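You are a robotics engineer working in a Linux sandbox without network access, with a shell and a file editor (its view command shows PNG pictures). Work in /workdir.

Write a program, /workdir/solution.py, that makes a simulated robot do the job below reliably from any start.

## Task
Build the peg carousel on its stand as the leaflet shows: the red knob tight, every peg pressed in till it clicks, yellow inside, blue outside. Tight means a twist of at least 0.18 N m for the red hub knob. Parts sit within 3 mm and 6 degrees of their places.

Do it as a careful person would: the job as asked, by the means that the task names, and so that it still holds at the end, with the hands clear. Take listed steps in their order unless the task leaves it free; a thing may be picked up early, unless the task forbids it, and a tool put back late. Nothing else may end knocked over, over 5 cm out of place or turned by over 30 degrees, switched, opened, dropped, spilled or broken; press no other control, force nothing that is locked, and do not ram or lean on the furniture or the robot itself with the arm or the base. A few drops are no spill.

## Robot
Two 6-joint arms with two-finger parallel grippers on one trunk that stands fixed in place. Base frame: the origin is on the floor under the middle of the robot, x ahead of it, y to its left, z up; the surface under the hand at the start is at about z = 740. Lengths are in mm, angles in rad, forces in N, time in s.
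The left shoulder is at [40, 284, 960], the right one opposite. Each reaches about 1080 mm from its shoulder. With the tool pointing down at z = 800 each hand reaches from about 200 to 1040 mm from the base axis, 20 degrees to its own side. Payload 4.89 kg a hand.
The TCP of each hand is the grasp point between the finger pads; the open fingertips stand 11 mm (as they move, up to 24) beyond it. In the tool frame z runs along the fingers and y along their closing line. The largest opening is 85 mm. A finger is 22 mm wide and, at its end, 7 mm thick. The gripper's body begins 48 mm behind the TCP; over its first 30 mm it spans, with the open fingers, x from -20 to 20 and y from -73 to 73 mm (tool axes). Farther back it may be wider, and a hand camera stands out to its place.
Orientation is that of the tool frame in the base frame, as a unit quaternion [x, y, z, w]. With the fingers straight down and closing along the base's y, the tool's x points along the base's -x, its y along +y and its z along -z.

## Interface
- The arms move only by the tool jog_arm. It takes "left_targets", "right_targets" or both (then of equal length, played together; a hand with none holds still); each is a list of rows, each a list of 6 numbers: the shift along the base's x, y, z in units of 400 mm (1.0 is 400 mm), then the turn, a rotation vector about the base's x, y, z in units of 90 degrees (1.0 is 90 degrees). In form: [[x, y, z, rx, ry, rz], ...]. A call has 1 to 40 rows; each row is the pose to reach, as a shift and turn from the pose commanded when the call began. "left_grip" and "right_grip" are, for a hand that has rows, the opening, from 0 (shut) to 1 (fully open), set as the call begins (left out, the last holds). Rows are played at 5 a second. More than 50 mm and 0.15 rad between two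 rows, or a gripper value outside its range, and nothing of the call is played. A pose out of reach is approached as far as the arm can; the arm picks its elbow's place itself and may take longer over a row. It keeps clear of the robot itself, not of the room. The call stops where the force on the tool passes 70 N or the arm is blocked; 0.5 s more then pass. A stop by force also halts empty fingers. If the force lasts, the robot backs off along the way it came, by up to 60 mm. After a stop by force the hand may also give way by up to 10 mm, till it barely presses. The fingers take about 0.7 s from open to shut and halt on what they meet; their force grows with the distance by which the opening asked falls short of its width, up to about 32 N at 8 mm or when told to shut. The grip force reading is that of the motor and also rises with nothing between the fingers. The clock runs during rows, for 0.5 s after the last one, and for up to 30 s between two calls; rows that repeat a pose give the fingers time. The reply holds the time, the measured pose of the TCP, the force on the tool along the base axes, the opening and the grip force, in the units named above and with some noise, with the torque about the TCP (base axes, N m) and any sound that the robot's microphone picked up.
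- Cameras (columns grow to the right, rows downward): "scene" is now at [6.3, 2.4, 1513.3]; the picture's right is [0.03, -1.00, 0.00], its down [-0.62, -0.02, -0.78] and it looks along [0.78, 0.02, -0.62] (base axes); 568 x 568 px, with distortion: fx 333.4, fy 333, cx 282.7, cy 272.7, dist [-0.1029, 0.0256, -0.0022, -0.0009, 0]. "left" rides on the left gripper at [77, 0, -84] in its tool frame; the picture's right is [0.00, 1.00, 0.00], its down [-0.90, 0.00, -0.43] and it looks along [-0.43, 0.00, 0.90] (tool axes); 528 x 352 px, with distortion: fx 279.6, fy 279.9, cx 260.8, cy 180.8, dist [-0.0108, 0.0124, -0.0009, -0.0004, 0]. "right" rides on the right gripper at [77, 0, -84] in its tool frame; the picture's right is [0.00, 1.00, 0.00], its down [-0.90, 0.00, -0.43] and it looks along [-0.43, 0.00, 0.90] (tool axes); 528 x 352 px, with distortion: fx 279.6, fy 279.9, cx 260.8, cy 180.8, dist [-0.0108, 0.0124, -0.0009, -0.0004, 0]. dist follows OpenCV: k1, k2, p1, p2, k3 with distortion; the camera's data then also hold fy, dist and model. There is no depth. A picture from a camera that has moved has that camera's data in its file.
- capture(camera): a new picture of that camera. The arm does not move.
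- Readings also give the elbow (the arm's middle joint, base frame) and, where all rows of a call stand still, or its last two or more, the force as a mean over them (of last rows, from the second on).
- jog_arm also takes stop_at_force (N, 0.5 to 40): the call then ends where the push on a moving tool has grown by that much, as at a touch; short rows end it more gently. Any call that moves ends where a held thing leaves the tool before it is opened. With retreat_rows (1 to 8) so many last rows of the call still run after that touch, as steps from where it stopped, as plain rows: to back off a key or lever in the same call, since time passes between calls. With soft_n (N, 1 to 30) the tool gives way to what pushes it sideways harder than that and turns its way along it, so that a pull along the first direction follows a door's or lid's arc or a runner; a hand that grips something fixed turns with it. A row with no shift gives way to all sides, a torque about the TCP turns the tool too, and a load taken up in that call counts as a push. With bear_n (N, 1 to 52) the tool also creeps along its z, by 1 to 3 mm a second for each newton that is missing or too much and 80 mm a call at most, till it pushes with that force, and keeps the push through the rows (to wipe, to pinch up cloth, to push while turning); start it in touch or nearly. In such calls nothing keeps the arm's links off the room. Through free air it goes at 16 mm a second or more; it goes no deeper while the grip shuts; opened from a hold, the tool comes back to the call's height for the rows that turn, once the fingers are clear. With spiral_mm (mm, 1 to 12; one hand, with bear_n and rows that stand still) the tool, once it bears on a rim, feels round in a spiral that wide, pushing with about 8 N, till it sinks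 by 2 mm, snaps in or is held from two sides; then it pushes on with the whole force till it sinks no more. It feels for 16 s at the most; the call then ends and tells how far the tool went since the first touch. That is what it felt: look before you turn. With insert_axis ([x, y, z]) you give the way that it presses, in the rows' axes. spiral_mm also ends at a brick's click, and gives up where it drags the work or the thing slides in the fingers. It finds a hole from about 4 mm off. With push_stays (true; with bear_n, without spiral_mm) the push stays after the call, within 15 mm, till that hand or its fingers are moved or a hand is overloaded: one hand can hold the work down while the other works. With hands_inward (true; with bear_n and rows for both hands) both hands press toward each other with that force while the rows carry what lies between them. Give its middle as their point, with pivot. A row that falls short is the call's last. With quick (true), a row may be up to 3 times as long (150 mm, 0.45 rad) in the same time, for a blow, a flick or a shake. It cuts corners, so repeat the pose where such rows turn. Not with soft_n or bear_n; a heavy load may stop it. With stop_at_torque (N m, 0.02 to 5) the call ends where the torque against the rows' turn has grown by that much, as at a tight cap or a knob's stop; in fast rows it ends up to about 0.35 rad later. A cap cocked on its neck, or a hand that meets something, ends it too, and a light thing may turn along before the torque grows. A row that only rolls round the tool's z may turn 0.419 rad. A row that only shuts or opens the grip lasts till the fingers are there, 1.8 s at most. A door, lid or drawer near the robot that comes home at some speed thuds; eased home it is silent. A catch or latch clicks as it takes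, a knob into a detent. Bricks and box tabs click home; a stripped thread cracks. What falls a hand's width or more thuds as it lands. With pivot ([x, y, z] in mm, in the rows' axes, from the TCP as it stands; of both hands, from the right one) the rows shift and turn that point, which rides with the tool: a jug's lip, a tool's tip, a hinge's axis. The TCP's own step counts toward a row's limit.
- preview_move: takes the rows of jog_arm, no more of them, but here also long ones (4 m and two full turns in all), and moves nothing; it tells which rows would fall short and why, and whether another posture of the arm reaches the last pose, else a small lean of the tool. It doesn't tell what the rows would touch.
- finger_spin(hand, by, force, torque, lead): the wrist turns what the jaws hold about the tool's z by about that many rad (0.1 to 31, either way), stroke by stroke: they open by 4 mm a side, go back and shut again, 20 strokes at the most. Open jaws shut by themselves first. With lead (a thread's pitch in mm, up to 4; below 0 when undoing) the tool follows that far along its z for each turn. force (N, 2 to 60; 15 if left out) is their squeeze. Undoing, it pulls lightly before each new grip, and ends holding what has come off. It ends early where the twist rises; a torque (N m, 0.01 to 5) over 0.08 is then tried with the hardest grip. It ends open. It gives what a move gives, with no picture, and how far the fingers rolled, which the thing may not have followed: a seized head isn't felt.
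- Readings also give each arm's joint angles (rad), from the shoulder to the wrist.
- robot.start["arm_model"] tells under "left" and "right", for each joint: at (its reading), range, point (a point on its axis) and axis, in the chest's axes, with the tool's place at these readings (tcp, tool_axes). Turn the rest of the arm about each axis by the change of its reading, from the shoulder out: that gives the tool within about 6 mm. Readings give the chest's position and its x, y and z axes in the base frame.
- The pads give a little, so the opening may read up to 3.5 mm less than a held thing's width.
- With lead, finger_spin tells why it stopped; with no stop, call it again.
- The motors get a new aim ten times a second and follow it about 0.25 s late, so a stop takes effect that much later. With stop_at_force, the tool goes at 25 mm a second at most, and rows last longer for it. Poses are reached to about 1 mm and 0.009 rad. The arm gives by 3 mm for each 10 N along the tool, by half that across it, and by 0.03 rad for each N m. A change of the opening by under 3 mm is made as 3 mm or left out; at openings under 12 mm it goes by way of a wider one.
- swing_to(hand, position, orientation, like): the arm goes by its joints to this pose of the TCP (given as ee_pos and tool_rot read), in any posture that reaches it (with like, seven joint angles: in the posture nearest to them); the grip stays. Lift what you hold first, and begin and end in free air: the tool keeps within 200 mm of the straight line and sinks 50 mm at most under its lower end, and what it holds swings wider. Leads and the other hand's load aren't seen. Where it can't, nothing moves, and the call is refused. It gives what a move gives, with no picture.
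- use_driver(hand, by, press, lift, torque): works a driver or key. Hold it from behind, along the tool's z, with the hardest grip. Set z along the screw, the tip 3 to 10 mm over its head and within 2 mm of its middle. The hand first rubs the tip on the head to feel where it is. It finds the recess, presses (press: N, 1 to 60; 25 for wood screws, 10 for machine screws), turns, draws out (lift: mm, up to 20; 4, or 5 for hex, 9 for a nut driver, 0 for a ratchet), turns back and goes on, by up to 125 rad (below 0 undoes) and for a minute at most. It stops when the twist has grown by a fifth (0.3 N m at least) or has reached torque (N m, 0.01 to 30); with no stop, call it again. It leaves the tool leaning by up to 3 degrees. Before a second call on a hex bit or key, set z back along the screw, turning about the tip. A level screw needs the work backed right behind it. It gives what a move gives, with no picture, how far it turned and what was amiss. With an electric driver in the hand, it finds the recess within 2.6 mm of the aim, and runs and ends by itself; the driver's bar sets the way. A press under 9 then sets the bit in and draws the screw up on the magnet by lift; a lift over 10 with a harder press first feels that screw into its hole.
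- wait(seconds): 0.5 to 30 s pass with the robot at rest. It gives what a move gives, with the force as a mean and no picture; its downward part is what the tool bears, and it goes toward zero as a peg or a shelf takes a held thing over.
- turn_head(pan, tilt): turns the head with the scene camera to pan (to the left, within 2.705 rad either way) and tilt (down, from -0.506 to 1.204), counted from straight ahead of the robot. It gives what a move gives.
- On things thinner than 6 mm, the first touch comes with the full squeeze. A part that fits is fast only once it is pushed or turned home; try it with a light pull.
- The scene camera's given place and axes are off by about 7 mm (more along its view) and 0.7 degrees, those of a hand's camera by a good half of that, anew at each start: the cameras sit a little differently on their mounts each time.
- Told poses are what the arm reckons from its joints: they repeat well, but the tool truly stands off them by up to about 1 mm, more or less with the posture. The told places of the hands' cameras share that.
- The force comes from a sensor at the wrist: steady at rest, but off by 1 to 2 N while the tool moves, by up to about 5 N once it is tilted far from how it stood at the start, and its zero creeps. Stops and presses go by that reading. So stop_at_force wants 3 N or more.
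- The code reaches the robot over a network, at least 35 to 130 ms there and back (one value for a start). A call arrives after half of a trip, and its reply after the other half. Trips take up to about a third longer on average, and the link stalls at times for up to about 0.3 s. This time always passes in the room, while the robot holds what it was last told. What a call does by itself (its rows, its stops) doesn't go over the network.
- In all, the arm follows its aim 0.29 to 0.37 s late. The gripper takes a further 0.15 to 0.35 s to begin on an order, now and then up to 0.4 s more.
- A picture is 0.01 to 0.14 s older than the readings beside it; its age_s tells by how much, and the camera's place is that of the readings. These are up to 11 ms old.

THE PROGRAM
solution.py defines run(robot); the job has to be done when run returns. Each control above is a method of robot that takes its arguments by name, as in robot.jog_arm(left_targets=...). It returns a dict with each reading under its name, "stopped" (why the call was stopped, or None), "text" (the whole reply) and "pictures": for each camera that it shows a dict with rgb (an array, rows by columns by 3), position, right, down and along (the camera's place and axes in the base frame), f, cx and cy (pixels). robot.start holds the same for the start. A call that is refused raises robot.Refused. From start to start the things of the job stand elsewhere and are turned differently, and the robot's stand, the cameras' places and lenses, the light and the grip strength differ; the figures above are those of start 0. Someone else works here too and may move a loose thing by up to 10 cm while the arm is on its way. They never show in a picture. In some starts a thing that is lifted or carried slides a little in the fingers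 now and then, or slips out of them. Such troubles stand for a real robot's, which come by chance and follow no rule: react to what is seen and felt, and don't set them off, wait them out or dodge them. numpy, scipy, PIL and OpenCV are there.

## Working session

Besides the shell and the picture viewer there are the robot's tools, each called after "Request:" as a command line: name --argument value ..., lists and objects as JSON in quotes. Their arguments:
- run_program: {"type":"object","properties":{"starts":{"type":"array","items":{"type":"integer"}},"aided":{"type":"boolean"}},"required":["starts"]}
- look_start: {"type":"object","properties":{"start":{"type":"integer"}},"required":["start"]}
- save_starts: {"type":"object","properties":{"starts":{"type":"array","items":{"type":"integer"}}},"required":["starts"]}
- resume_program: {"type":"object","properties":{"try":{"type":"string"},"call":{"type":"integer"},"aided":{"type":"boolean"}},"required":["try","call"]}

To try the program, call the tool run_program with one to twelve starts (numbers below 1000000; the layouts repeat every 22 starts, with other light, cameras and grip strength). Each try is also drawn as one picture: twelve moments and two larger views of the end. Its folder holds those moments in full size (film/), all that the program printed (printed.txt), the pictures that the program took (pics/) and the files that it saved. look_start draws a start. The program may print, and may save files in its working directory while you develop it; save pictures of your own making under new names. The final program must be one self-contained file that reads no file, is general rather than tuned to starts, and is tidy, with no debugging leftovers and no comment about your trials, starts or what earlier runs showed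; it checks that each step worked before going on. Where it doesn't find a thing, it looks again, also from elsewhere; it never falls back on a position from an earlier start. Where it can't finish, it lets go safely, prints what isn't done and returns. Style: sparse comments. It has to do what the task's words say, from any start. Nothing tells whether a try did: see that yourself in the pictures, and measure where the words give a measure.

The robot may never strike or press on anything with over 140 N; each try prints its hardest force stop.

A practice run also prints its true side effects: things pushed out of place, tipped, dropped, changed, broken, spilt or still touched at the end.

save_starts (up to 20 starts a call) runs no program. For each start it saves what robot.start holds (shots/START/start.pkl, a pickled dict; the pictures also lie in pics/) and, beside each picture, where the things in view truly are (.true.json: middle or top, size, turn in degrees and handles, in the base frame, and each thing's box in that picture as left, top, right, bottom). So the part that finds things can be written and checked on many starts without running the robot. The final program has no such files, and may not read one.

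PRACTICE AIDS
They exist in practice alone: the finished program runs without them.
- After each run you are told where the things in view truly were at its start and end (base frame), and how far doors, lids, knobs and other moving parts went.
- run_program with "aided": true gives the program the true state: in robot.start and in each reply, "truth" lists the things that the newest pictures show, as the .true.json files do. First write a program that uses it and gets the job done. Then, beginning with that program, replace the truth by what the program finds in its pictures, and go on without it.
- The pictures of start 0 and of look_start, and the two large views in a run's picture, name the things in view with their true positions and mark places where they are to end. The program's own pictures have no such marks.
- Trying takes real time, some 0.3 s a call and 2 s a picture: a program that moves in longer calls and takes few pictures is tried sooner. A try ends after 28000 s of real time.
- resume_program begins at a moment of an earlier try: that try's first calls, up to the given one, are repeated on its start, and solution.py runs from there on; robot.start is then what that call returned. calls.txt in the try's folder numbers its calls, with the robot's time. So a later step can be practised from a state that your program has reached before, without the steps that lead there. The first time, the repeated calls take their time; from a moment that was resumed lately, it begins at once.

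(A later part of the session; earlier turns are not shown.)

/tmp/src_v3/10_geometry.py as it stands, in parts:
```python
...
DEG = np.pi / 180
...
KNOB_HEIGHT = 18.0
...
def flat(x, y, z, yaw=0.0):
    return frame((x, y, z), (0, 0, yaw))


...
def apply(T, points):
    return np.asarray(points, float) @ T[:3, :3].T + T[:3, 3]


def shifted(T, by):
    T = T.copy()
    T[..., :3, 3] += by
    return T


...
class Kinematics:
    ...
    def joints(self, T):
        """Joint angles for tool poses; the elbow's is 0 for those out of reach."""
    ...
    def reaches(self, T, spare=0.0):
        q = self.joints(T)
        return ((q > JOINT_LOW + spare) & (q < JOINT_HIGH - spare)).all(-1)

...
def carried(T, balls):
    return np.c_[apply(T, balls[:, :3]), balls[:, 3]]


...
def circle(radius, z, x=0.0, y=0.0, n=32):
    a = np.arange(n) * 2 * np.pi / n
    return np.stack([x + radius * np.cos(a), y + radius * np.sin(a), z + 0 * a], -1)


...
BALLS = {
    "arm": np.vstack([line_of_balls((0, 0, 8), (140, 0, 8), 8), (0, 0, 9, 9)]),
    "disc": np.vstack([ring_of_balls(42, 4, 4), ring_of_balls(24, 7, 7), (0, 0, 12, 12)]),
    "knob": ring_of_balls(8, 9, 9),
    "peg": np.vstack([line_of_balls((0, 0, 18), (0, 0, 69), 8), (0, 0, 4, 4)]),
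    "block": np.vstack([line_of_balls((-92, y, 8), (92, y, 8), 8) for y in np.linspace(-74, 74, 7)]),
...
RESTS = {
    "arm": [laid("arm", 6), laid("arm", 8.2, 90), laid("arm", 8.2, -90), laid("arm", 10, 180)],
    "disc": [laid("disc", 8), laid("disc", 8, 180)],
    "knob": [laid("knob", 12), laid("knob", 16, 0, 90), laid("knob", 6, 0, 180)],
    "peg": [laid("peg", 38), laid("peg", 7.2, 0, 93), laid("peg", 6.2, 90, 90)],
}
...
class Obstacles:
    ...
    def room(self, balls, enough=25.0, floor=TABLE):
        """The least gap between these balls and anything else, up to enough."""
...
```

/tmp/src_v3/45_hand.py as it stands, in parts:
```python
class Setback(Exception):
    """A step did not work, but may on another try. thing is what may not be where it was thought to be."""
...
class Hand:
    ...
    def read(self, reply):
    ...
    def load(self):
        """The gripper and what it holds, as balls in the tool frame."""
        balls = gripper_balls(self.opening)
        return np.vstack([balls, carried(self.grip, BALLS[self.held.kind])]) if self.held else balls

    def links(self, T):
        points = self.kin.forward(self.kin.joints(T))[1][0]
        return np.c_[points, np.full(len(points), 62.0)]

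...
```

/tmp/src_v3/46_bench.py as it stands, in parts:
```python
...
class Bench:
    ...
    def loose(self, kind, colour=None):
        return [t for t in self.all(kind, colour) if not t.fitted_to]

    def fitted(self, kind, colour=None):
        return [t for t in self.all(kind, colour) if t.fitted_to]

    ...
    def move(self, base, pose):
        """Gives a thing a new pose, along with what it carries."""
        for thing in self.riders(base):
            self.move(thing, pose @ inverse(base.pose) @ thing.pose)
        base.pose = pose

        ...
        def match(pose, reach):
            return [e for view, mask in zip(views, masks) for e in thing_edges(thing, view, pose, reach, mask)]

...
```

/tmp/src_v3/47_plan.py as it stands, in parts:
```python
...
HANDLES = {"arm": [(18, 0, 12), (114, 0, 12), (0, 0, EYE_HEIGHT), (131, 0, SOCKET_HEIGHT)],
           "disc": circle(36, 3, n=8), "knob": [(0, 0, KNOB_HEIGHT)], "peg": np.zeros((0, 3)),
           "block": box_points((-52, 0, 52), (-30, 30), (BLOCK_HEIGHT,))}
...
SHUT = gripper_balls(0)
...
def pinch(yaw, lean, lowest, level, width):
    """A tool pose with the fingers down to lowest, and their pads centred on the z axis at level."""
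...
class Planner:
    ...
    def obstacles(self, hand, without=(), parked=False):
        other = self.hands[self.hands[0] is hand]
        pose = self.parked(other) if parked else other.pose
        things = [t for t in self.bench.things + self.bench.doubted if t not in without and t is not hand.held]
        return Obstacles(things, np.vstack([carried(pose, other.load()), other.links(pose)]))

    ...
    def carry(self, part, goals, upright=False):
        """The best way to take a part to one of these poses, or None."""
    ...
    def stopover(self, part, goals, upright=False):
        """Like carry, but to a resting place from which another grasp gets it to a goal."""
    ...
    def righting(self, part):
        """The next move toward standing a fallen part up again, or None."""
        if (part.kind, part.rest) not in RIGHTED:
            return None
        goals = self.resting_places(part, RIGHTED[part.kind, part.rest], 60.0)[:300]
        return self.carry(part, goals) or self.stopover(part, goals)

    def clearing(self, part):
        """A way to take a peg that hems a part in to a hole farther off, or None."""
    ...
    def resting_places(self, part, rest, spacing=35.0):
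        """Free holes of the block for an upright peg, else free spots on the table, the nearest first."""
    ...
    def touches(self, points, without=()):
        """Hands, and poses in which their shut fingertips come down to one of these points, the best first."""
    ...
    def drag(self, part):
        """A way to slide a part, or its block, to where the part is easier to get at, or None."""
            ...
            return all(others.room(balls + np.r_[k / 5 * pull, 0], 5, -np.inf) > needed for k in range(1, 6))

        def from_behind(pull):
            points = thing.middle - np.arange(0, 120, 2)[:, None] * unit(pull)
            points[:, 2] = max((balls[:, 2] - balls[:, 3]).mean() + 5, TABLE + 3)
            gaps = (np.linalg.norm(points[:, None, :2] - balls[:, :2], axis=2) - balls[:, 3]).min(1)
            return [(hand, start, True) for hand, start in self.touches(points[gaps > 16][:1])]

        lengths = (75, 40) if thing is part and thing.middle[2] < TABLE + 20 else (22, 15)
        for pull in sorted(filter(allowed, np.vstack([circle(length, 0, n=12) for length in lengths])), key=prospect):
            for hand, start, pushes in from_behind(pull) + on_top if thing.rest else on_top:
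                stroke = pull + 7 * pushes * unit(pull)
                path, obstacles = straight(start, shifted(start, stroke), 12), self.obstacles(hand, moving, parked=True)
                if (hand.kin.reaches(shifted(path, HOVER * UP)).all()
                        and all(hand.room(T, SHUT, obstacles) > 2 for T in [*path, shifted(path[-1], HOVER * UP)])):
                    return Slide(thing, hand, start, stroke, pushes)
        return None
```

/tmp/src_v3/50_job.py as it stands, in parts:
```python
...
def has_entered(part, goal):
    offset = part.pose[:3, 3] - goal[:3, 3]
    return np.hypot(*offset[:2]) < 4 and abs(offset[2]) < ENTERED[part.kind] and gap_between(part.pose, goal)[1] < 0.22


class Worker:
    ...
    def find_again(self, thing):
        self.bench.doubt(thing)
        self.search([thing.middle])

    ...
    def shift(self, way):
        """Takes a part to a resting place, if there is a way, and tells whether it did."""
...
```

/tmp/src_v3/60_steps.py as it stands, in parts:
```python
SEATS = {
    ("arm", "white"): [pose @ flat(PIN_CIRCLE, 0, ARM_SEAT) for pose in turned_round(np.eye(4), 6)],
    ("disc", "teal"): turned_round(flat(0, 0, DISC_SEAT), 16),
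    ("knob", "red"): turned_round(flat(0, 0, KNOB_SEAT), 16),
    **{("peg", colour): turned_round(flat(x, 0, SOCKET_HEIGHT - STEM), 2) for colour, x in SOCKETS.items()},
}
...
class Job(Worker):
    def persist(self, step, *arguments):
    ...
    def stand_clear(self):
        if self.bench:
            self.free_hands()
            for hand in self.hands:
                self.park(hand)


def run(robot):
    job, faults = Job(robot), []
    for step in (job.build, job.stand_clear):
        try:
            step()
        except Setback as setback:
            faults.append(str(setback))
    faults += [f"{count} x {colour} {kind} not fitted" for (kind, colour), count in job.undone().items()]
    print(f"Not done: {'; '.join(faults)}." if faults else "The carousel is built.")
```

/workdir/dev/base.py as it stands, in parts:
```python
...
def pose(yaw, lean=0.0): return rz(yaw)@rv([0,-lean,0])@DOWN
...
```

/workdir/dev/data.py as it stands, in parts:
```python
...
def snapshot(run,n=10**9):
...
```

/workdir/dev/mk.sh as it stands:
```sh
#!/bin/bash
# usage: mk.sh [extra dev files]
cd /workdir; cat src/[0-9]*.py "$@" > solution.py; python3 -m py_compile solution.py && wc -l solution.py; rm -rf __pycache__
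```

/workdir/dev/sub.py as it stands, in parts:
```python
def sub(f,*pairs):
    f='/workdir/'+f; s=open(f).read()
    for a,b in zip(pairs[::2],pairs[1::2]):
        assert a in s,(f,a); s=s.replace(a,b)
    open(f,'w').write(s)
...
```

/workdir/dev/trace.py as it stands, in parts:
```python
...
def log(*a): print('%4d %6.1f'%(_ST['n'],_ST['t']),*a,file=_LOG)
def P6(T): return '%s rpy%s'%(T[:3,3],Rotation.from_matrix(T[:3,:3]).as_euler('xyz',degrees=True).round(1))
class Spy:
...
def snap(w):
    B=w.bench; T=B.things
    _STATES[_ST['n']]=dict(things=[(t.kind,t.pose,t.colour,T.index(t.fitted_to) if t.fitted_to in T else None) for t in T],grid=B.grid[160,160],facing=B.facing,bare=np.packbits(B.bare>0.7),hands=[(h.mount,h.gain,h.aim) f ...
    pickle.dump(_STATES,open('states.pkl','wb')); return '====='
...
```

```bash
cd /workdir && cat > dev/mc.py <<'E'
# Monte Carlo: move one part by up to 100 mm, see whether the planner copes
exec(open('/workdir/dev/data.py').read())
for f in sorted(glob.glob('/workdir/src/[5-6]*.py')): exec(compile(open(f).read(),f,'exec'))
L={3: '013_start3', 5: '013_start5', 7: '013_start7', 10: '021_start32', 11: '021_start33', 4: '021_start26', 6: '021_start28', 13: '021_start35', 15: '021_start37', 17: '021_start39', 2: '021_start24', 9: '021_start31', 14: '021_start36', 18: '021_start40', 19: '021_start41'}
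def at_step(r,kind):
    S=pickle.load(open(f'/workdir/runs/{r}/states.pkl','rb'))
    for n in sorted(S):
        fit=[t[0] for t in S[n]['things'] if t[3] is not None]
        if kind=='arm' or (kind=='disc' and fit.count('arm')==6) or (kind=='knob' and 'disc' in fit): return snapshot(r,n)
def solve(B,P,part):
    kind=part.kind; up=kind=='knob'; out=[]
    goals=[B.stand.pose@s for s in SEATS[kind,part.colour]]
    for _ in range(6):
        if P.carry(part,goals,up): return out+['ok']
        if m:=P.stopover(part,goals,up): out.append('via'); part.pose=m.goal
        elif m:=P.clearing(part): out.append('clear'); m.part.pose=m.goal
        elif m:=P.drag(part): out.append('drag'); B.move(m[0],shifted(m[0].pose,m[3]))
        else: break
    return out+['STUCK']
if __name__=='__main__':
    rng=np.random.default_rng(int(sys.argv[1])); kinds=sys.argv[3:]
    for i in range(int(sys.argv[2])):
        l=rng.choice(list(L)); kind=rng.choice(kinds); B,P,n=at_step(L[l],kind)
        part=rng.choice(B.loose(kind)); home=part.pose
        for _ in range(50):
            a=rng.uniform(0,6.3); d=rng.uniform(40,100); part.pose=shifted(home,(d*np.cos(a),d*np.sin(a),0))
            if Obstacles([t for t in B.things if t is not part]).room(carried(part.pose,BALLS[kind]),5,-np.inf)>3: break
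        else: continue
        if kind=='arm': B.things=[t for t in B.things if t.kind!='arm' or t is part]
        p=part.middle; t=time.time(); res=solve(B,P,part)
        print(l,kind,p[:2].round(),'reach',round(min(np.hypot(*(p-h.kin.shoulder)[:2]) for h in P.hands)),'hub',round(np.hypot(*(p-B.stand.middle)[:2])),*res,'%.0fs'%(time.time()-t),flush=True)
E
export OMP_NUM_THREADS=1 OPENBLAS_NUM_THREADS=1; (timeout 550 python3 dev/mc.py 1 400 knob > /tmp/mc1.txt 2>&1 &) ; timeout 550 python3 dev/mc.py 2 400 disc arm > /tmp/mc2.txt 2>&1; sleep 1; for f in /tmp/mc1.txt /tmp/mc2.txt; do wc -l $f; grep -c drag $f; grep STUCK $f; done
```

```text
400 /tmp/mc1.txt
4
13 knob [1123. -165.] reach 1094 hub 411 STUCK 0s
13 knob [1133. -169.] reach 1102 hub 420 STUCK 0s
5 knob [1104.  -34.] reach 1113 hub 368 STUCK 0s
2 knob [1102. -112.] reach 1086 hub 388 STUCK 0s
13 knob [1130.  -79.] reach 1123 hub 363 STUCK 0s
13 knob [1134. -222.] reach 1092 hub 460 STUCK 0s
5 knob [1111. -129.] reach 1090 hub 436 STUCK 0s
2 knob [1080. -101.] reach 1068 hub 363 STUCK 0s
4 knob [1119. -233.] reach 1076 hub 431 STUCK 0s
5 knob [1056.  -25.] reach 1071 hub 325 STUCK 0s
4 knob [1087. -108.] reach 1074 hub 321 STUCK 0s
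4 knob [1157. -124.] reach 1136 hub 386 STUCK 0s
2 knob [1112. -195.] reach 1076 hub 452 STUCK 0s
19 knob [1127. -283.] reach 1075 hub 446 STUCK 0s
5 knob [1102.  -64.] reach 1101 hub 385 STUCK 0s
5 knob [1095.  -12.] reach 1113 hub 349 STUCK 0s
5 knob [1099. -170.] reach 1069 hub 458 STUCK 0s
13 knob [1170. -181.] reach 1135 hub 456 STUCK 0s
13 knob [1106. -182.] reach 1073 hub 411 STUCK 0s
5 knob [1112.  -44.] reach 1117 hub 380 STUCK 0s
2 knob [1129. -247.] reach 1083 hub 503 STUCK 0s
2 knob [1107. -130.] reach 1087 hub 403 STUCK 0s
5 knob [1159. -102.] reach 1144 hub 453 STUCK 0s
19 knob [1132. -258.] reach 1084 hub 432 STUCK 0s
4 knob [1114. -152.] reach 1087 hub 370 STUCK 0s
13 knob [1121. -196.] reach 1084 hub 431 STUCK 0s
13 knob [1162. -195.] reach 1125 hub 460 STUCK 0s
13 knob [1135. -110.] reach 1118 hub 384 STUCK 0s
13 knob [1138. -158.] reach 1110 hub 418 STUCK 0s
2 knob [1105. -131.] reach 1084 hub 402 STUCK 0s
13 knob [1112.  -68.] reach 1109 hub 342 STUCK 0s
13 knob [1128. -108.] reach 1113 hub 378 STUCK 0s
4 knob [1130. -125.] reach 1110 hub 365 STUCK 0s
13 knob [1131.  -69.] reach 1127 hub 359 STUCK 0s
5 knob [1104. -107.] reach 1090 hub 415 STUCK 0s
13 knob [1143. -170.] reach 1112 hub 429 STUCK 0s
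5 knob [1120.  -16.] reach 1135 hub 372 STUCK 0s
5 knob [1091. -121.] reach 1074 hub 416 STUCK 0s
13 knob [1160. -190.] reach 1123 hub 455 STUCK 0s
13 knob [1094.  -77.] reach 1090 hub 333 STUCK 0s
5 knob [1101. -163.] reach 1073 hub 454 STUCK 0s
2 knob [1128. -190.] reach 1092 hub 460 STUCK 0s
13 knob [1127. -133.] reach 1105 hub 393 STUCK 0s
4 knob [1149. -176.] reach 1116 hub 412 STUCK 0s
19 knob [1151. -310.] reach 1096 hub 482 STUCK 0s
4 knob [1124. -186.] reach 1089 hub 401 STUCK 0s
5 knob [1121. -122.] reach 1103 hub 438 STUCK 0s
4 knob [1072.  -98.] reach 1062 hub 303 STUCK 0s
13 knob [1084. -105.] reach 1072 hub 342 STUCK 0s
13 knob [1127. -170.] reach 1096 hub 417 STUCK 0s
400 /tmp/mc2.txt
47
5 disc [973.  77.] reach 975 hub 198 STUCK 3s
10 disc [1111. -127.] reach 1091 hub 321 STUCK 1s
9 arm [1075.   30.] reach 1087 hub 326 STUCK 0s
5 disc [1026.   51.] reach 1034 hub 256 STUCK 2s
2 disc [1019.   41.] reach 1031 hub 233 STUCK 1s
5 disc [978.  95.] reach 974 hub 194 STUCK 3s
5 disc [1006.   74.] reach 1008 hub 228 STUCK 2s
10 disc [1142. -161.] reach 1113 hub 366 STUCK 1s
5 disc [1008.   87.] reach 1004 hub 224 STUCK 2s
10 disc [1134. -186.] reach 1099 hub 375 STUCK 1s
```

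```bash
cd /workdir && grep drag /tmp/mc1.txt; sort -t' ' -k1,1 /tmp/mc1.txt | awk '{for(i=1;i<=NF;i++) if($i=="reach" && $(i+1)>1045 && $0!~/STUCK/) print}' | head -30; cat > /tmp/t.py <<'E'
__name__='x'
exec(open('/workdir/dev/mc.py').read())
for l,xy in ((4,(1072,-98)),(4,(1119,-233)),(2,(1135,-230))):
    B,P,n=at_step(L[l],'knob'); k=B.loose('knob')[0]; k.pose=flat(*xy,740)
    h=P.hands[1]; point=apply(k.pose,(0,0,18)); out=np.arctan2(*(point-h.kin.shoulder)[1::-1]); ob=P.obstacles(h,[k],parked=True)
    print(l,xy,len(P.touches([point],[k])))
    for lean in (30,40,50,55,60,65,70):
        r=[]
        for yaw in (-15,0,15,30,165,180,195):
            T=shifted(pinch(out+yaw*DEG,(lean if abs(yaw)<90 else -lean)*DEG,0,0.01,0),point); q=h.kin.joints(T)
            r.append('%d: e%.2f r%.1f %s g%.0f l%.0f'%(yaw,q[2],q[5],'Y' if h.kin.reaches(T,0.05) else 'n',ob.room(carried(T,SHUT)),ob.room(h.links(T))))
        print(lean,*r,sep=' | ')
E
python3 /tmp/t.py
```

```text
2 knob [1071. -108.] reach 1058 hub 362 drag via ok 0s
2 knob [1094. -185.] reach 1060 hub 433 drag via ok 0s
13 knob [1098. -199.] reach 1062 hub 419 drag via ok 0s
2 knob [1074. -120.] reach 1057 hub 373 drag via ok 0s
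13 knob [1091. -226.] reach 1049 hub 435 via ok 0s
13 knob [1095. -245.] reach 1049 hub 452 via ok 0s
13 knob [1098. -199.] reach 1062 hub 419 drag via ok 0s
13 knob [1104. -247.] reach 1058 hub 459 via ok 0s
19 knob [1096. -264.] reach 1048 hub 412 via ok 0s
19 knob [1099. -291.] reach 1047 hub 434 via ok 0s
19 knob [1103. -333.] reach 1046 hub 469 via ok 0s
19 knob [1106. -394.] reach 1046 hub 520 via ok 0s
2 knob [1071. -108.] reach 1058 hub 362 drag via ok 0s
2 knob [1074. -120.] reach 1057 hub 373 drag via ok 0s
2 knob [1093. -245.] reach 1048 hub 480 via ok 0s
2 knob [1094. -185.] reach 1060 hub 433 drag via ok 0s
2 knob [1101. -211.] reach 1062 hub 458 via ok 0s
4 knob [1063. -107.] reach 1050 hub 302 via ok 0s
4 knob [1096. -258.] reach 1048 hub 437 via ok 0s
5 knob [1074. -132.] reach 1054 hub 413 via ok 0s
6 knob [1104. -289.] reach 1053 hub 411 via ok 0s
6 knob [1124. -357.] reach 1066 hub 475 via ok 0s
4 (1072, -98) 2
30 | -15: e0.00 r0.1 n g19 l25 | 0: e0.00 r-0.1 n g19 l25 | 15: e0.00 r-0.4 n g19 l25 | 30: e0.00 r-0.7 n g19 l25 | 165: e0.00 r-3.0 n g19 l25 | 180: e0.00 r3.0 n g19 l25 | 195: e0.00 r2.8 n g19 l25
40 | -15: e0.00 r0.1 n g19 l21 | 0: e0.16 r-0.1 n g19 l22 | 15: e0.00 r-0.4 n g19 l24 | 30: e0.00 r-0.6 n g19 l25 | 165: e0.00 r-3.0 n g19 l21 | 180: e0.16 r3.0 n g19 l22 | 195: e0.00 r2.8 n g19 l24
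50 | -15: e0.35 r0.1 Y g16 l-21 | 0: e0.45 r-0.1 Y g16 l-23 | 15: e0.41 r-0.3 Y g16 l-19 | 30: e0.13 r-0.6 n g16 l-11 | 165: e0.35 r-3.0 n g19 l-21 | 180: e0.45 r3.0 n g19 l-23 | 195: e0.41 r2.8 Y g19 l-19
55 | -15: e0.41 r0.1 Y g3 l-40 | 0: e0.50 r-0.1 Y g3 l-46 | 15: e0.46 r-0.3 Y g3 l-43 | 30: e0.23 r-0.5 n g3 l-35 | 165: e0.41 r-3.0 n g19 l-40 | 180: e0.50 r3.1 n g19 l-46 | 195: e0.46 r2.8 Y g19 l-43
60 | -15: e0.42 r0.1 Y g-9 l-49 | 0: e0.52 r-0.1 Y g-9 l-57 | 15: e0.47 r-0.3 Y g-9 l-54 | 30: e0.23 r-0.5 n g-9 l-60 | 165: e0.42 r-3.1 n g10 l-49 | 180: e0.52 r3.1 n g19 l-57 | 195: e0.47 r2.9 Y g19 l-54
65 | -15: e0.40 r0.1 Y g-21 l-51 | 0: e0.51 r-0.1 Y g-21 l-53 | 15: e0.45 r-0.2 Y g-21 l-56 | 30: e0.14 r-0.4 n g-21 l-54 | 165: e0.40 r-3.1 n g-4 l-51 | 180: e0.51 r3.1 n g18 l-53 | 195: e0.45 r2.9 Y g18 l-56
70 | -15: e0.34 r0.1 Y g-34 l-52 | 0: e0.47 r-0.1 Y g-34 l-55 | 15: e0.40 r-0.2 Y g-34 l-54 | 30: e0.00 r-0.4 n g-34 l-48 | 165: e0.34 r-3.1 n g-13 l-52 | 180: e0.47 r3.1 n g10 l-55 | 195: e0.40 r3.0 n g10 l-54
4 (1119, -233) 0
30 | -15: e0.00 r0.1 n g19 l25 | 0: e0.00 r-0.1 n g19 l25 | 15: e0.00 r-0.4 n g19 l25 | 30: e0.00 r-0.7 n g19 l25 | 165: e0.00 r-3.0 n g19 l25 | 180: e0.00 r3.0 n g19 l25 | 195: e0.00 r2.8 n g19 l25
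40 | -15: e0.00 r0.1 n g19 l23 | 0: e0.00 r-0.1 n g19 l22 | 15: e0.00 r-0.4 n g19 l25 | 30: e0.00 r-0.6 n g19 l25 | 165: e0.00 r-3.0 n g19 l23 | 180: e0.00 r3.0 n g19 l22 | 195: e0.00 r2.8 n g19 l25
50 | -15: e0.00 r0.1 n g16 l-20 | 0: e0.27 r-0.1 n g16 l-23 | 15: e0.18 r-0.3 n g16 l-19 | 30: e0.00 r-0.6 n g16 l4 | 165: e0.00 r-3.0 n g19 l-20 | 180: e0.27 r3.0 n g19 l-23 | 195: e0.18 r2.8 n g19 l-19
55 | -15: e0.18 r0.1 n g3 l-44 | 0: e0.35 r-0.1 Y g3 l-45 | 15: e0.28 r-0.3 n g3 l-38 | 30: e0.00 r-0.5 n g3 l-5 | 165: e0.18 r-3.0 n g19 l-44 | 180: e0.35 r3.1 n g19 l-45 | 195: e0.28 r2.9 n g19 l-38
60 | -15: e0.22 r0.1 n g-9 l-58 | 0: e0.37 r-0.1 Y g-9 l-50 | 15: e0.30 r-0.3 Y g-9 l-40 | 30: e0.00 r-0.5 n g-9 l-7 | 165: e0.22 r-3.1 n g19 l-58 | 180: e0.37 r3.1 n g19 l-50 | 195: e0.30 r2.9 Y g19 l-40
65 | -15: e0.18 r0.1 n g-21 l-63 | 0: e0.36 r-0.1 Y g-21 l-51 | 15: e0.27 r-0.2 n g-21 l-40 | 30: e0.00 r-0.4 n g-21 l-6 | 165: e0.18 r-3.1 n g18 l-63 | 180: e0.36 r3.1 n g17 l-51 | 195: e0.27 r2.9 n g18 l-40
70 | -15: e0.00 r0.1 n g-34 l-65 | 0: e0.31 r-0.1 Y g-34 l-53 | 15: e0.17 r-0.2 n g-34 l-51 | 30: e0.00 r-0.4 n g-34 l-27 | 165: e0.00 r-3.1 n g10 l-65 | 180: e0.31 r3.1 n g1 l-53 | 195: e0.17 r3.0 n g4 l-51
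2 (1135, -230) 0
30 | -15: e0.00 r0.1 n g19 l25 | 0: e0.00 r-0.1 n g19 l25 | 15: e0.00 r-0.4 n g19 l25 | 30: e0.00 r-0.7 n g19 l25 | 165: e0.00 r-3.0 n g19 l25 | 180: e0.00 r3.0 n g19 l25 | 195: e0.00 r2.8 n g19 l25
40 | -15: e0.00 r0.1 n g19 l24 | 0: e0.00 r-0.1 n g19 l25 | 15: e0.00 r-0.4 n g19 l25 | 30: e0.00 r-0.6 n g19 l25 | 165: e0.00 r-3.0 n g19 l24 | 180: e0.00 r3.0 n g19 l25 | 195: e0.00 r2.8 n g19 l25
50 | -15: e0.00 r0.1 n g16 l-20 | 0: e0.00 r-0.1 n g16 l-14 | 15: e0.00 r-0.3 n g16 l22 | 30: e0.00 r-0.6 n g16 l25 | 165: e0.00 r-3.0 n g19 l-20 | 180: e0.00 r3.0 n g19 l-14 | 195: e0.00 r2.8 n g19 l22
55 | -15: e0.00 r0.1 n g3 l-41 | 0: e0.00 r-0.1 n g3 l-30 | 15: e0.00 r-0.3 n g3 l17 | 30: e0.00 r-0.5 n g3 l25 | 165: e0.00 r-3.0 n g19 l-41 | 180: e0.00 r3.1 n g19 l-30 | 195: e0.00 r2.9 n g19 l17
60 | -15: e0.00 r0.1 n g-9 l-49 | 0: e0.00 r-0.1 n g-9 l-33 | 15: e0.00 r-0.3 n g-9 l16 | 30: e0.00 r-0.5 n g-9 l25 | 165: e0.00 r-3.1 n g19 l-49 | 180: e0.00 r3.1 n g19 l-33 | 195: e0.00 r2.9 n g19 l16
65 | -15: e0.00 r0.1 n g-21 l-49 | 0: e0.00 r-0.1 n g-21 l-34 | 15: e0.00 r-0.2 n g-21 l-8 | 30: e0.00 r-0.4 n g-21 l1 | 165: e0.00 r-3.1 n g18 l-49 | 180: e0.00 r3.1 n g18 l-34 | 195: e0.00 r2.9 n g18 l-8
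70 | -15: e0.00 r0.1 n g-34 l-49 | 0: e0.00 r-0.1 n g-34 l-43 | 15: e0.00 r-0.2 n g-34 l-32 | 30: e0.00 r-0.3 n g-34 l-23 | 165: e0.00 r-3.1 n g10 l-49 | 180: e0.00 r3.1 n g10 l-43 | 195: e0.00 r3.0 n g10 l-32
```

```bash
cd /workdir && cat dev/sub.py | head -20 && python3 - <<'E'
exec(open('dev/sub.py').read())
sub('src/47_plan.py','"knob": [(0, 0, KNOB_HEIGHT)]','"knob": circle(7, KNOB_HEIGHT, n=8)','lengths = (75, 40) if','lengths = (75, 40, 20) if')
E
cat > /tmp/t.py <<'E'
__name__='x'
exec(open('/workdir/dev/mc.py').read())
import re
for line in open(sys.argv[1]):
    if 'STUCK' in line:
        l,kind,x,y=re.match(r'(\d+) (\w+) \[\s*(\S+)\s+(\S+?)\s*\]',line).groups(); B,P,n=at_step(L[int(l)],kind); p=np.array([float(x),float(y),0])
        part=min(B.loose(kind),key=lambda t:np.linalg.norm((t.middle-p)[:2])); part.pose=shifted(part.pose,(p-part.middle)*(1,1,0))
        if kind=='arm': B.things=[t for t in B.things if t.kind!='arm' or t is part]
        print(line.split('STUCK')[0],*solve(B,P,part))
E
export OMP_NUM_THREADS=1 OPENBLAS_NUM_THREADS=1; python3 /tmp/t.py /tmp/mc1.txt | sort -k6,6n | head -28; python3 /tmp/t.py /tmp/mc2.txt
```

```text
def sub(f,*pairs):
    f='/workdir/'+f; s=open(f).read()
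    for a,b in zip(pairs[::2],pairs[1::2]):
        assert a in s,(f,a); s=s.replace(a,b)
    open(f,'w').write(s)
def between(f,a,b,new):
    f='/workdir/'+f; s=open(f).read(); i=s.index(a); j=s.index(b,i) if b else len(s); open(f,'w').write(s[:i]+new+s[j:])
4 knob [1072.  -98.] reach 1062 hub 303  drag via ok
2 knob [1080. -101.] reach 1068 hub 363  drag via ok
5 knob [1099. -170.] reach 1069 hub 458  drag via ok
5 knob [1056.  -25.] reach 1071 hub 325  STUCK
13 knob [1084. -105.] reach 1072 hub 342  drag drag via ok
13 knob [1106. -182.] reach 1073 hub 411  drag via ok
5 knob [1101. -163.] reach 1073 hub 454  STUCK
4 knob [1087. -108.] reach 1074 hub 321  STUCK
5 knob [1091. -121.] reach 1074 hub 416  STUCK
19 knob [1127. -283.] reach 1075 hub 446  STUCK
2 knob [1112. -195.] reach 1076 hub 452  STUCK
4 knob [1119. -233.] reach 1076 hub 431  STUCK
2 knob [1129. -247.] reach 1083 hub 503  STUCK
13 knob [1121. -196.] reach 1084 hub 431  STUCK
19 knob [1132. -258.] reach 1084 hub 432  STUCK
2 knob [1105. -131.] reach 1084 hub 402  STUCK
2 knob [1102. -112.] reach 1086 hub 388  STUCK
2 knob [1107. -130.] reach 1087 hub 403  STUCK
4 knob [1114. -152.] reach 1087 hub 370  STUCK
4 knob [1124. -186.] reach 1089 hub 401  STUCK
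13 knob [1094.  -77.] reach 1090 hub 333  STUCK
5 knob [1104. -107.] reach 1090 hub 415  STUCK
5 knob [1111. -129.] reach 1090 hub 436  STUCK
13 knob [1134. -222.] reach 1092 hub 460  STUCK
2 knob [1128. -190.] reach 1092 hub 460  STUCK
13 knob [1123. -165.] reach 1094 hub 411  STUCK
13 knob [1127. -170.] reach 1096 hub 417  STUCK
19 knob [1151. -310.] reach 1096 hub 482  STUCK
5 disc [973.  77.] reach 975 hub 198  STUCK
10 disc [1111. -127.] reach 1091 hub 321  drag STUCK
9 arm [1075.   30.] reach 1087 hub 326  STUCK
5 disc [1026.   51.] reach 1034 hub 256  drag drag ok
2 disc [1019.   41.] reach 1031 hub 233  STUCK
5 disc [978.  95.] reach 974 hub 194  STUCK
5 disc [1006.   74.] reach 1008 hub 228  STUCK
10 disc [1142. -161.] reach 1113 hub 366  STUCK
5 disc [1008.   87.] reach 1004 hub 224  STUCK
10 disc [1134. -186.] reach 1099 hub 375  STUCK
```

```bash
cd /workdir && dev/mk.sh && awk 'length>120{print FILENAME": "FNR": "$0}' src/*.py; cat > dev/unused.py <<'E'
import ast,collections,re
s=open('/workdir/solution.py').read(); t=ast.parse(s)
words=collections.Counter(re.findall(r'[A-Za-z_]\w*',s))
for n in ast.walk(t):
    if isinstance(n,(ast.FunctionDef,ast.ClassDef)) and words[n.name]<2: print('unused def',n.name)
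    if isinstance(n,ast.Name) and isinstance(n.ctx,ast.Store) and words[n.id]<2: print('unused name',n.id,n.lineno)
    if isinstance(n,ast.Attribute) and isinstance(n.ctx,ast.Store) and not any(isinstance(m,ast.Attribute) and m.attr==n.attr and isinstance(m.ctx,ast.Load) for m in ast.walk(t)): print('unread attr',n.attr)
    if isinstance(n,ast.FunctionDef):
        loads={m.id for m in ast.walk(n) if isinstance(m,ast.Name) and isinstance(m.ctx,ast.Load)}
        for a in n.args.args:
            if a.arg not in loads: print('unused arg',n.name,a.arg)
        for m in ast.walk(n):
            if isinstance(m,ast.Name) and isinstance(m.ctx,ast.Store) and m.id not in loads and m.id!='_': print('unused local',n.name,m.id)
E
python3 dev/unused.py
```

```text
1850 solution.py
src/47_plan.py: 16: # How a fallen part is put down to bring it nearer to upright. An arm, let go past its balance, tips the rest of the way.
src/60_steps.py: 39:             ways = [planner.carry(part, [g for g in goals if has_entered(part, g)] or goals, upright) for part in standing]
src/60_steps.py: 51:         vacant = [(base, seat) for base in (bench.fitted("arm") if kind == "peg" else [bench.stand]) for seat in SEATS[sort]
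unused def run
```

View /workdir/start0/pics/000_scene.png

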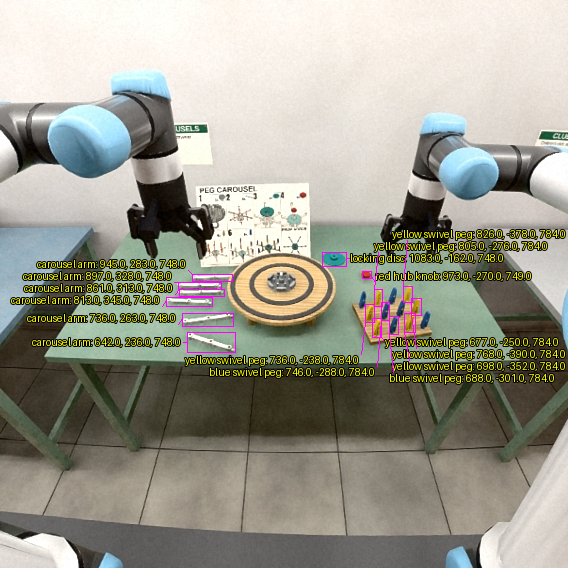

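```bash
cd /workdir && python3 - <<'E'
exec(open('dev/sub.py').read())
sub('src/47_plan.py','# How a fallen part is put down to bring it nearer to upright. An arm, let go past its balance, tips the rest of the way.',
'# How a fallen part is put down to bring it nearer to upright. An arm let go past its balance tips on by itself.')
sub('src/60_steps.py','''            ways = [planner.carry(part, [g for g in goals if has_entered(part, g)] or goals, upright) for part in standing]
''','''            ways = [planner.carry(part, [goal for goal in goals if has_entered(part, goal)] or goals, upright)
                    for part in standing]
''','''        vacant = [(base, seat) for base in (bench.fitted("arm") if kind == "peg" else [bench.stand]) for seat in SEATS[sort]
''','''        bases = bench.fitted("arm") if kind == "peg" else [bench.stand]
        vacant = [(base, seat) for base, seat in itertools.product(bases, SEATS[sort])
''','''        except Setback as setback:
            faults.append(str(setback))
''','''        except Exception as fault:
            faults.append(str(fault))
''')
E
cat dev/drop.py dev/inj.sh; grep -n "knob" runs/021_start3*/log.txt | grep -E "pick|fit_part" | cut -c1-150
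```

```text
# practice only: lets parts fall on purpose, to exercise the recovery
import os
_DROP=dict(arm=0.3,disc=0.0,knob=0.3,peg=0.9); _RNG=None; _DONE=set()
def truth_near(p,r=130):
    for e in _ST['r'].get('truth',[]) if 'r' in _ST else []:
        if np.linalg.norm(np.array(e.get('centre',(0,0,0)))[:2]-p[:2])<r: yield e
_tr=Worker.travel
def _travel(s,hand,goal,opening=None):
    global _RNG
    if _RNG is None: _RNG=np.random.default_rng(int(abs(s.bench.stand.middle[1])*1000))
    part=hand.held; key=part and (part.name,len(s.bench.fitted(part.kind,part.colour)))
    if part and key not in _DONE and goal[2,3]>850:
        _DONE.add(key)
        if _RNG.random()<_DROP[part.kind]:
            path=s.planner.route(hand,goal); k=int(_RNG.integers(1,9) if _RNG.random()<0.75 else _RNG.integers(1,max(2,len(path)-3))); k=min(k,len(path)-3)
            hand.play(path[:k]); hand.play(path[k:k+3],hand.opening+12); hand.play([hand.aim]*2); hand.set_opening(0)
            log('INJECT',part.name,'at',part.middle); raise Setback('injected')
    return _tr(s,hand,goal,opening)
Worker.travel=_travel
_cap=Hand.look
def _look2(h):
    class R:
        def capture(s,**k): r=rb.capture(**k); _ST['truth']=r.get('truth',[]); return r
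    rb=h.robot; h.robot=R()
    try: v=_cap(h)
    finally: h.robot=rb
    _VIEWS[-1]['truth']=[{k:e.get(k) for k in('name','centre','yaw','tilt','size')} for e in _ST['truth']]
    return v
Hand.look=_look2
#!/bin/bash
for d in "$@"; do echo "== $d"; grep -E "INJECT|notice_stray|SETBACK in (fit_part|recover|inspect)|left the tool|put_away|leant|(clearing|drag) PLAN" $d/log.txt | grep -v injected | sed 's/notice_stray missing//; s/SETBACK in//; s/  */ /g' | cut -c1-120 | uniq -c -f2 | sed 's/^ *1 //' | head -${H:-30}; done
runs/021_start31/log.txt:321: 202  403.6 fit_part ('knob', 'red') =====
runs/021_start31/log.txt:322: 202  403.6 pick right red knob rest 0 [ 839.41 -563.85  740.  ] rpy[ 0.   0.  17.9] lean 0
runs/021_start32/log.txt:253: 160  294.8 fit_part ('knob', 'red') =====
runs/021_start32/log.txt:255: 160  294.8 pick right red knob rest 0 [ 933.41 -259.46  740.  ] rpy[ 0.   0.  -8.3] lean 0
runs/021_start32/log.txt:274: 172  315.7 pick left red knob rest 0 [649.75 -69.94 740.  ] rpy[0. 0. 0.] lean 0
runs/021_start33/log.txt:306: 191  346.6 fit_part ('knob', 'red') =====
runs/021_start33/log.txt:308: 191  346.6 pick right red knob rest 0 [ 955.55 -344.1   740.  ] rpy[0. 0. 1.] lean 0
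runs/021_start33/log.txt:328: 204  369.5 pick left red knob rest 0 [ 668.99 -127.65  740.  ] rpy[0. 0. 0.] lean 0
runs/021_start35/log.txt:271: 170  305.7 fit_part ('knob', 'red') =====
runs/021_start35/log.txt:273: 170  305.7 pick right red knob rest 0 [1076.87 -150.83  740.  ] rpy[  0.    0.  -18.1] lean 40
runs/021_start35/log.txt:294: 183  329.2 pick left red knob rest 0 [ 660.15 -187.11  740.  ] rpy[0. 0. 0.] lean 0
runs/021_start36/log.txt:354: 222  400.9 fit_part ('knob', 'red') =====
runs/021_start36/log.txt:355: 222  400.9 pick right red knob rest 0 [ 787.15 -526.17  740.  ] rpy[  0.    0.  -19.2] lean 0
runs/021_start37/log.txt:256: 158  263.5 fit_part ('knob', 'red') =====
runs/021_start37/log.txt:258: 158  263.5 pick right red knob rest 0 [1010.55 -348.5   740.  ] rpy[ 0.   0.  19.2] lean 10
runs/021_start37/log.txt:278: 171  284.6 pick right red knob rest 0 [ 670.32 -232.48  740.  ] rpy[0. 0. 0.] lean 0
runs/021_start39/log.txt:293: 181  340.4 fit_part ('knob', 'red') =====
runs/021_start39/log.txt:294: 181  340.4 pick right red knob rest 0 [ 863.41 -524.13  740.  ] rpy[  0.    0.  -10.4] lean 0
```

```bash
cd /workdir && cat > dev/knobtest.py <<'E'

# practice only: tips the knob over, then has it stood up again
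def run(robot):
    w=Job(Spy(robot)); w.persist(w.get_bearings); B,P=w.bench,w.planner
    def stand_up():
        for _ in range(8):
            k=B.loose('knob')
            if not k: raise Setback('lost')
            k=k[0]; log('KNOB rest',k.rest,P6(k.pose))
            if not k.rest: return
            if not (w.shift(P.righting(k)) or w.shift(P.clearing(k)) or w.drag(k)): raise Setback('no way',k)
    for target in (1,2):
        try:
            for r in range(1,target+1):
                k=B.loose('knob')[0]; goals=P.resting_places(k,RESTS['knob'][r],60.0)[:300]; snap(w)
                way=P.carry(k,goals)
                if not way: w.shift(P.stopover(k,goals)); way=P.carry(k,goals)
                log('INJECT tip to',r,bool(way)); w.shift(way); w.find_again(k)
            snap(w); w.persist(stand_up); print('righted from',target)
        except Exception as e: print('FAILED',target,repr(e)); traceback.print_exc()
    w.stand_clear()
E
dev/mk.sh dev/trace.py dev/knobtest.py
```

```text
1956 solution.py
```

Request:
run_program --starts '[9,14,18]' --aided true

```text
start 9: the program ran to its end; ended at 871 s after 398 calls; force stops 0; side effects: none; picture: runs/022_start9/film.png
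truly, at the start (base frame, mm): carousel arm middle [743.0, 102.0, 748.0], turned -123.0 degrees; carousel arm middle [826.0, 125.0, 748.0], turned -90.0 degrees; carousel arm middle [887.0, 110.0, 748.0], turned -104.0 degrees; carousel arm middle [924.0, 107.0, 748.0], turned -103.0 degrees; carousel arm middle [948.0, 37.0, 748.0], turned -104.0 degrees; carousel arm middle [1013.0, 59.0, 748.0], turned -112.0 degrees; locking disc middle [899.0, -418.0, 748.0], turned -120.0 degrees; red hub knob middle [839.0, -563.0, 749.0], turned -95.0 degrees; yellow swivel peg middle [605.0, -434.0, 784.0], turned -74.0 degrees; yellow swivel peg middle [705.0, -568.0, 784.0], turned -74.0 degrees; yellow swivel peg middle [735.0, -451.0, 784.0], turned -74.0 degrees; yellow swivel peg middle [634.0, -534.0, 784.0], turned -74.0 degrees; yellow swivel peg middle [663.0, -417.0, 784.0], turned -74.0 degrees; blue swivel peg middle [677.0, -467.0, 784.0], turned -74.0 degrees; blue swivel peg middle [620.0, -484.0, 784.0], turned -74.0 degrees; blue swivel peg middle [749.0, -501.0, 784.0], turned -74.0 degrees
truly, at the end (base frame, mm): carousel arm middle [743.0, 102.0, 748.0], turned -123.0 degrees; carousel arm middle [826.0, 125.0, 748.0], turned -90.0 degrees; carousel arm middle [887.0, 110.0, 748.0], turned -104.0 degrees; carousel arm middle [924.0, 107.0, 748.0], turned -103.0 degrees; carousel arm middle [948.0, 37.0, 748.0], turned -104.0 degrees; carousel arm middle [1013.0, 59.0, 748.0], turned -112.0 degrees; locking disc middle [899.0, -418.0, 748.0], turned -120.0 degrees; red hub knob middle [661.0, -1.0, 756.0], turned -58.0 degrees; yellow swivel peg middle [605.0, -434.0, 784.0], turned -74.0 degrees; yellow swivel peg middle [705.0, -568.0, 784.0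], turned -74.0 degrees; yellow swivel peg middle [735.0, -451.0, 784.0], turned -74.0 degrees; yellow swivel peg middle [634.0, -534.0, 784.0], turned -74.0 degrees; yellow swivel peg middle [663.0, -417.0, 784.0], turned -74.0 degrees; yellow swivel peg middle [763.0, -551.0, 784.0], turned -74.0 degrees; blue swivel peg middle [677.0, -467.0, 784.0], turned -74.0 degrees; blue swivel peg middle [620.0, -484.0, 784.0], turned -74.0 degrees
righted from 1
righted from 2

start 14: the program ran to its end; ended at 435 s after 231 calls; force stops 0; side effects: none; picture: runs/022_start14/film.png
truly, at the start (base frame, mm): carousel arm middle [680.0, 94.0, 748.0], turned -103.0 degrees; carousel arm middle [815.0, 125.0, 748.0], turned -94.0 degrees; carousel arm middle [862.0, 124.0, 748.0], turned -100.0 degrees; carousel arm middle [930.0, 185.0, 748.0], turned -99.0 degrees; carousel arm middle [961.0, 124.0, 748.0], turned -99.0 degrees; carousel arm middle [1042.0, 146.0, 748.0], turned -100.0 degrees; locking disc middle [905.0, -426.0, 748.0], turned -68.0 degrees; red hub knob middle [788.0, -527.0, 749.0], turned -86.0 degrees; yellow swivel peg middle [643.0, -286.0, 784.0], turned -114.0 degrees; yellow swivel peg middle [634.0, -453.0, 784.0], turned -114.0 degrees; yellow swivel peg middle [731.0, -383.0, 784.0], turned -114.0 degrees; yellow swivel peg middle [600.0, -380.0, 784.0], turned -114.0 degrees; yellow swivel peg middle [698.0, -310.0, 784.0], turned -114.0 degrees; yellow swivel peg middle [688.0, -477.0, 784.0], turned -114.0 degrees; blue swivel peg middle [676.0, -358.0, 784.0], turned -114.0 degrees; blue swivel peg middle [622.0, -333.0, 784.0], turned -114.0 degrees
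truly, at the end (base frame, mm): carousel arm middle [680.0, 94.0, 748.0], turned -103.0 degrees; carousel arm middle [815.0, 125.0, 748.0], turned -94.0 degrees; carousel arm middle [862.0, 124.0, 748.0], turned -100.0 degrees; carousel arm middle [930.0, 185.0, 748.0], turned -99.0 degrees; carousel arm middle [961.0, 124.0, 748.0], turned -99.0 degrees; carousel arm middle [1042.0, 146.0, 748.0], turned -100.0 degrees; locking disc middle [905.0, -426.0, 748.0], turned -68.0 degrees; red hub knob middle [592.0, -573.0, 749.0], turned -5.0 degrees; yellow swivel peg middle [643.0, -286.0, 784.0], turned -114.0 degrees; yellow swivel peg middle [634.0, -453.0, 784.0], turned -114.0 degrees; yellow swivel peg middle [731.0, -383.0, 784.0], turned -114.0 degrees; yellow swivel peg middle [600.0, -380.0, 784.0], turned -114.0 degrees; yellow swivel peg middle [698.0, -310.0, 784.0], turned -114.0 degrees; yellow swivel peg middle [688.0, -477.0, 784.0], turned -114.0 degrees; blue swivel peg middle [676.0, -358.0, 784.0], turned -114.0 degrees; blue swivel peg middle [622.0, -333.0, 784.0], turned -114.0 degrees
righted from 1
righted from 2

start 18: the program ran to its end; ended at 416 s after 208 calls; force stops 0; side effects: none; picture: runs/022_start18/film.png
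truly, at the start (base frame, mm): carousel arm middle [746.0, 215.0, 748.0], turned -62.0 degrees; carousel arm middle [830.0, 246.0, 748.0], turned -98.0 degrees; carousel arm middle [872.0, 240.0, 748.0], turned -94.0 degrees; carousel arm middle [919.0, 270.0, 748.0], turned -97.0 degrees; carousel arm middle [1042.0, 165.0, 748.0], turned -85.0 degrees; carousel arm middle [971.0, 209.0, 748.0], turned -96.0 degrees; locking disc middle [945.0, -270.0, 748.0], turned -81.0 degrees; red hub knob middle [919.0, -415.0, 749.0], turned -134.0 degrees; yellow swivel peg middle [726.0, -256.0, 784.0], turned -117.0 degrees; yellow swivel peg middle [709.0, -422.0, 784.0], turned -117.0 degrees; yellow swivel peg middle [809.0, -356.0, 784.0], turned -117.0 degrees; yellow swivel peg middle [679.0, -349.0, 784.0], turned -117.0 degrees; yellow swivel peg middle [779.0, -283.0, 784.0], turned -117.0 degrees; yellow swivel peg middle [762.0, -449.0, 784.0], turned -117.0 degrees; blue swivel peg middle [756.0, -329.0, 784.0], turned -117.0 degrees; blue swivel peg middle [702.0, -302.0, 784.0], turned -117.0 degrees
truly, at the end (base frame, mm): carousel arm middle [746.0, 215.0, 748.0], turned -62.0 degrees; carousel arm middle [830.0, 246.0, 748.0], turned -98.0 degrees; carousel arm middle [872.0, 240.0, 748.0], turned -94.0 degrees; carousel arm middle [919.0, 270.0, 748.0], turned -97.0 degrees; carousel arm middle [1042.0, 165.0, 748.0], turned -85.0 degrees; carousel arm middle [971.0, 209.0, 748.0], turned -96.0 degrees; locking disc middle [945.0, -270.0, 748.0], turned -81.0 degrees; red hub knob middle [609.0, -557.0, 749.0], turned -5.0 degrees; yellow swivel peg middle [726.0, -256.0, 784.0], turned -117.0 degrees; yellow swivel peg middle [709.0, -422.0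, 784.0], turned -117.0 degrees; yellow swivel peg middle [809.0, -356.0, 784.0], turned -117.0 degrees; yellow swivel peg middle [679.0, -349.0, 784.0], turned -117.0 degrees; yellow swivel peg middle [779.0, -283.0, 784.0], turned -117.0 degrees; yellow swivel peg middle [762.0, -449.0, 784.0], turned -117.0 degrees; blue swivel peg middle [756.0, -329.0, 784.0], turned -117.0 degrees; blue swivel peg middle [702.0, -302.0, 784.0], turned -117.0 degrees
righted from 1
righted from 2
```

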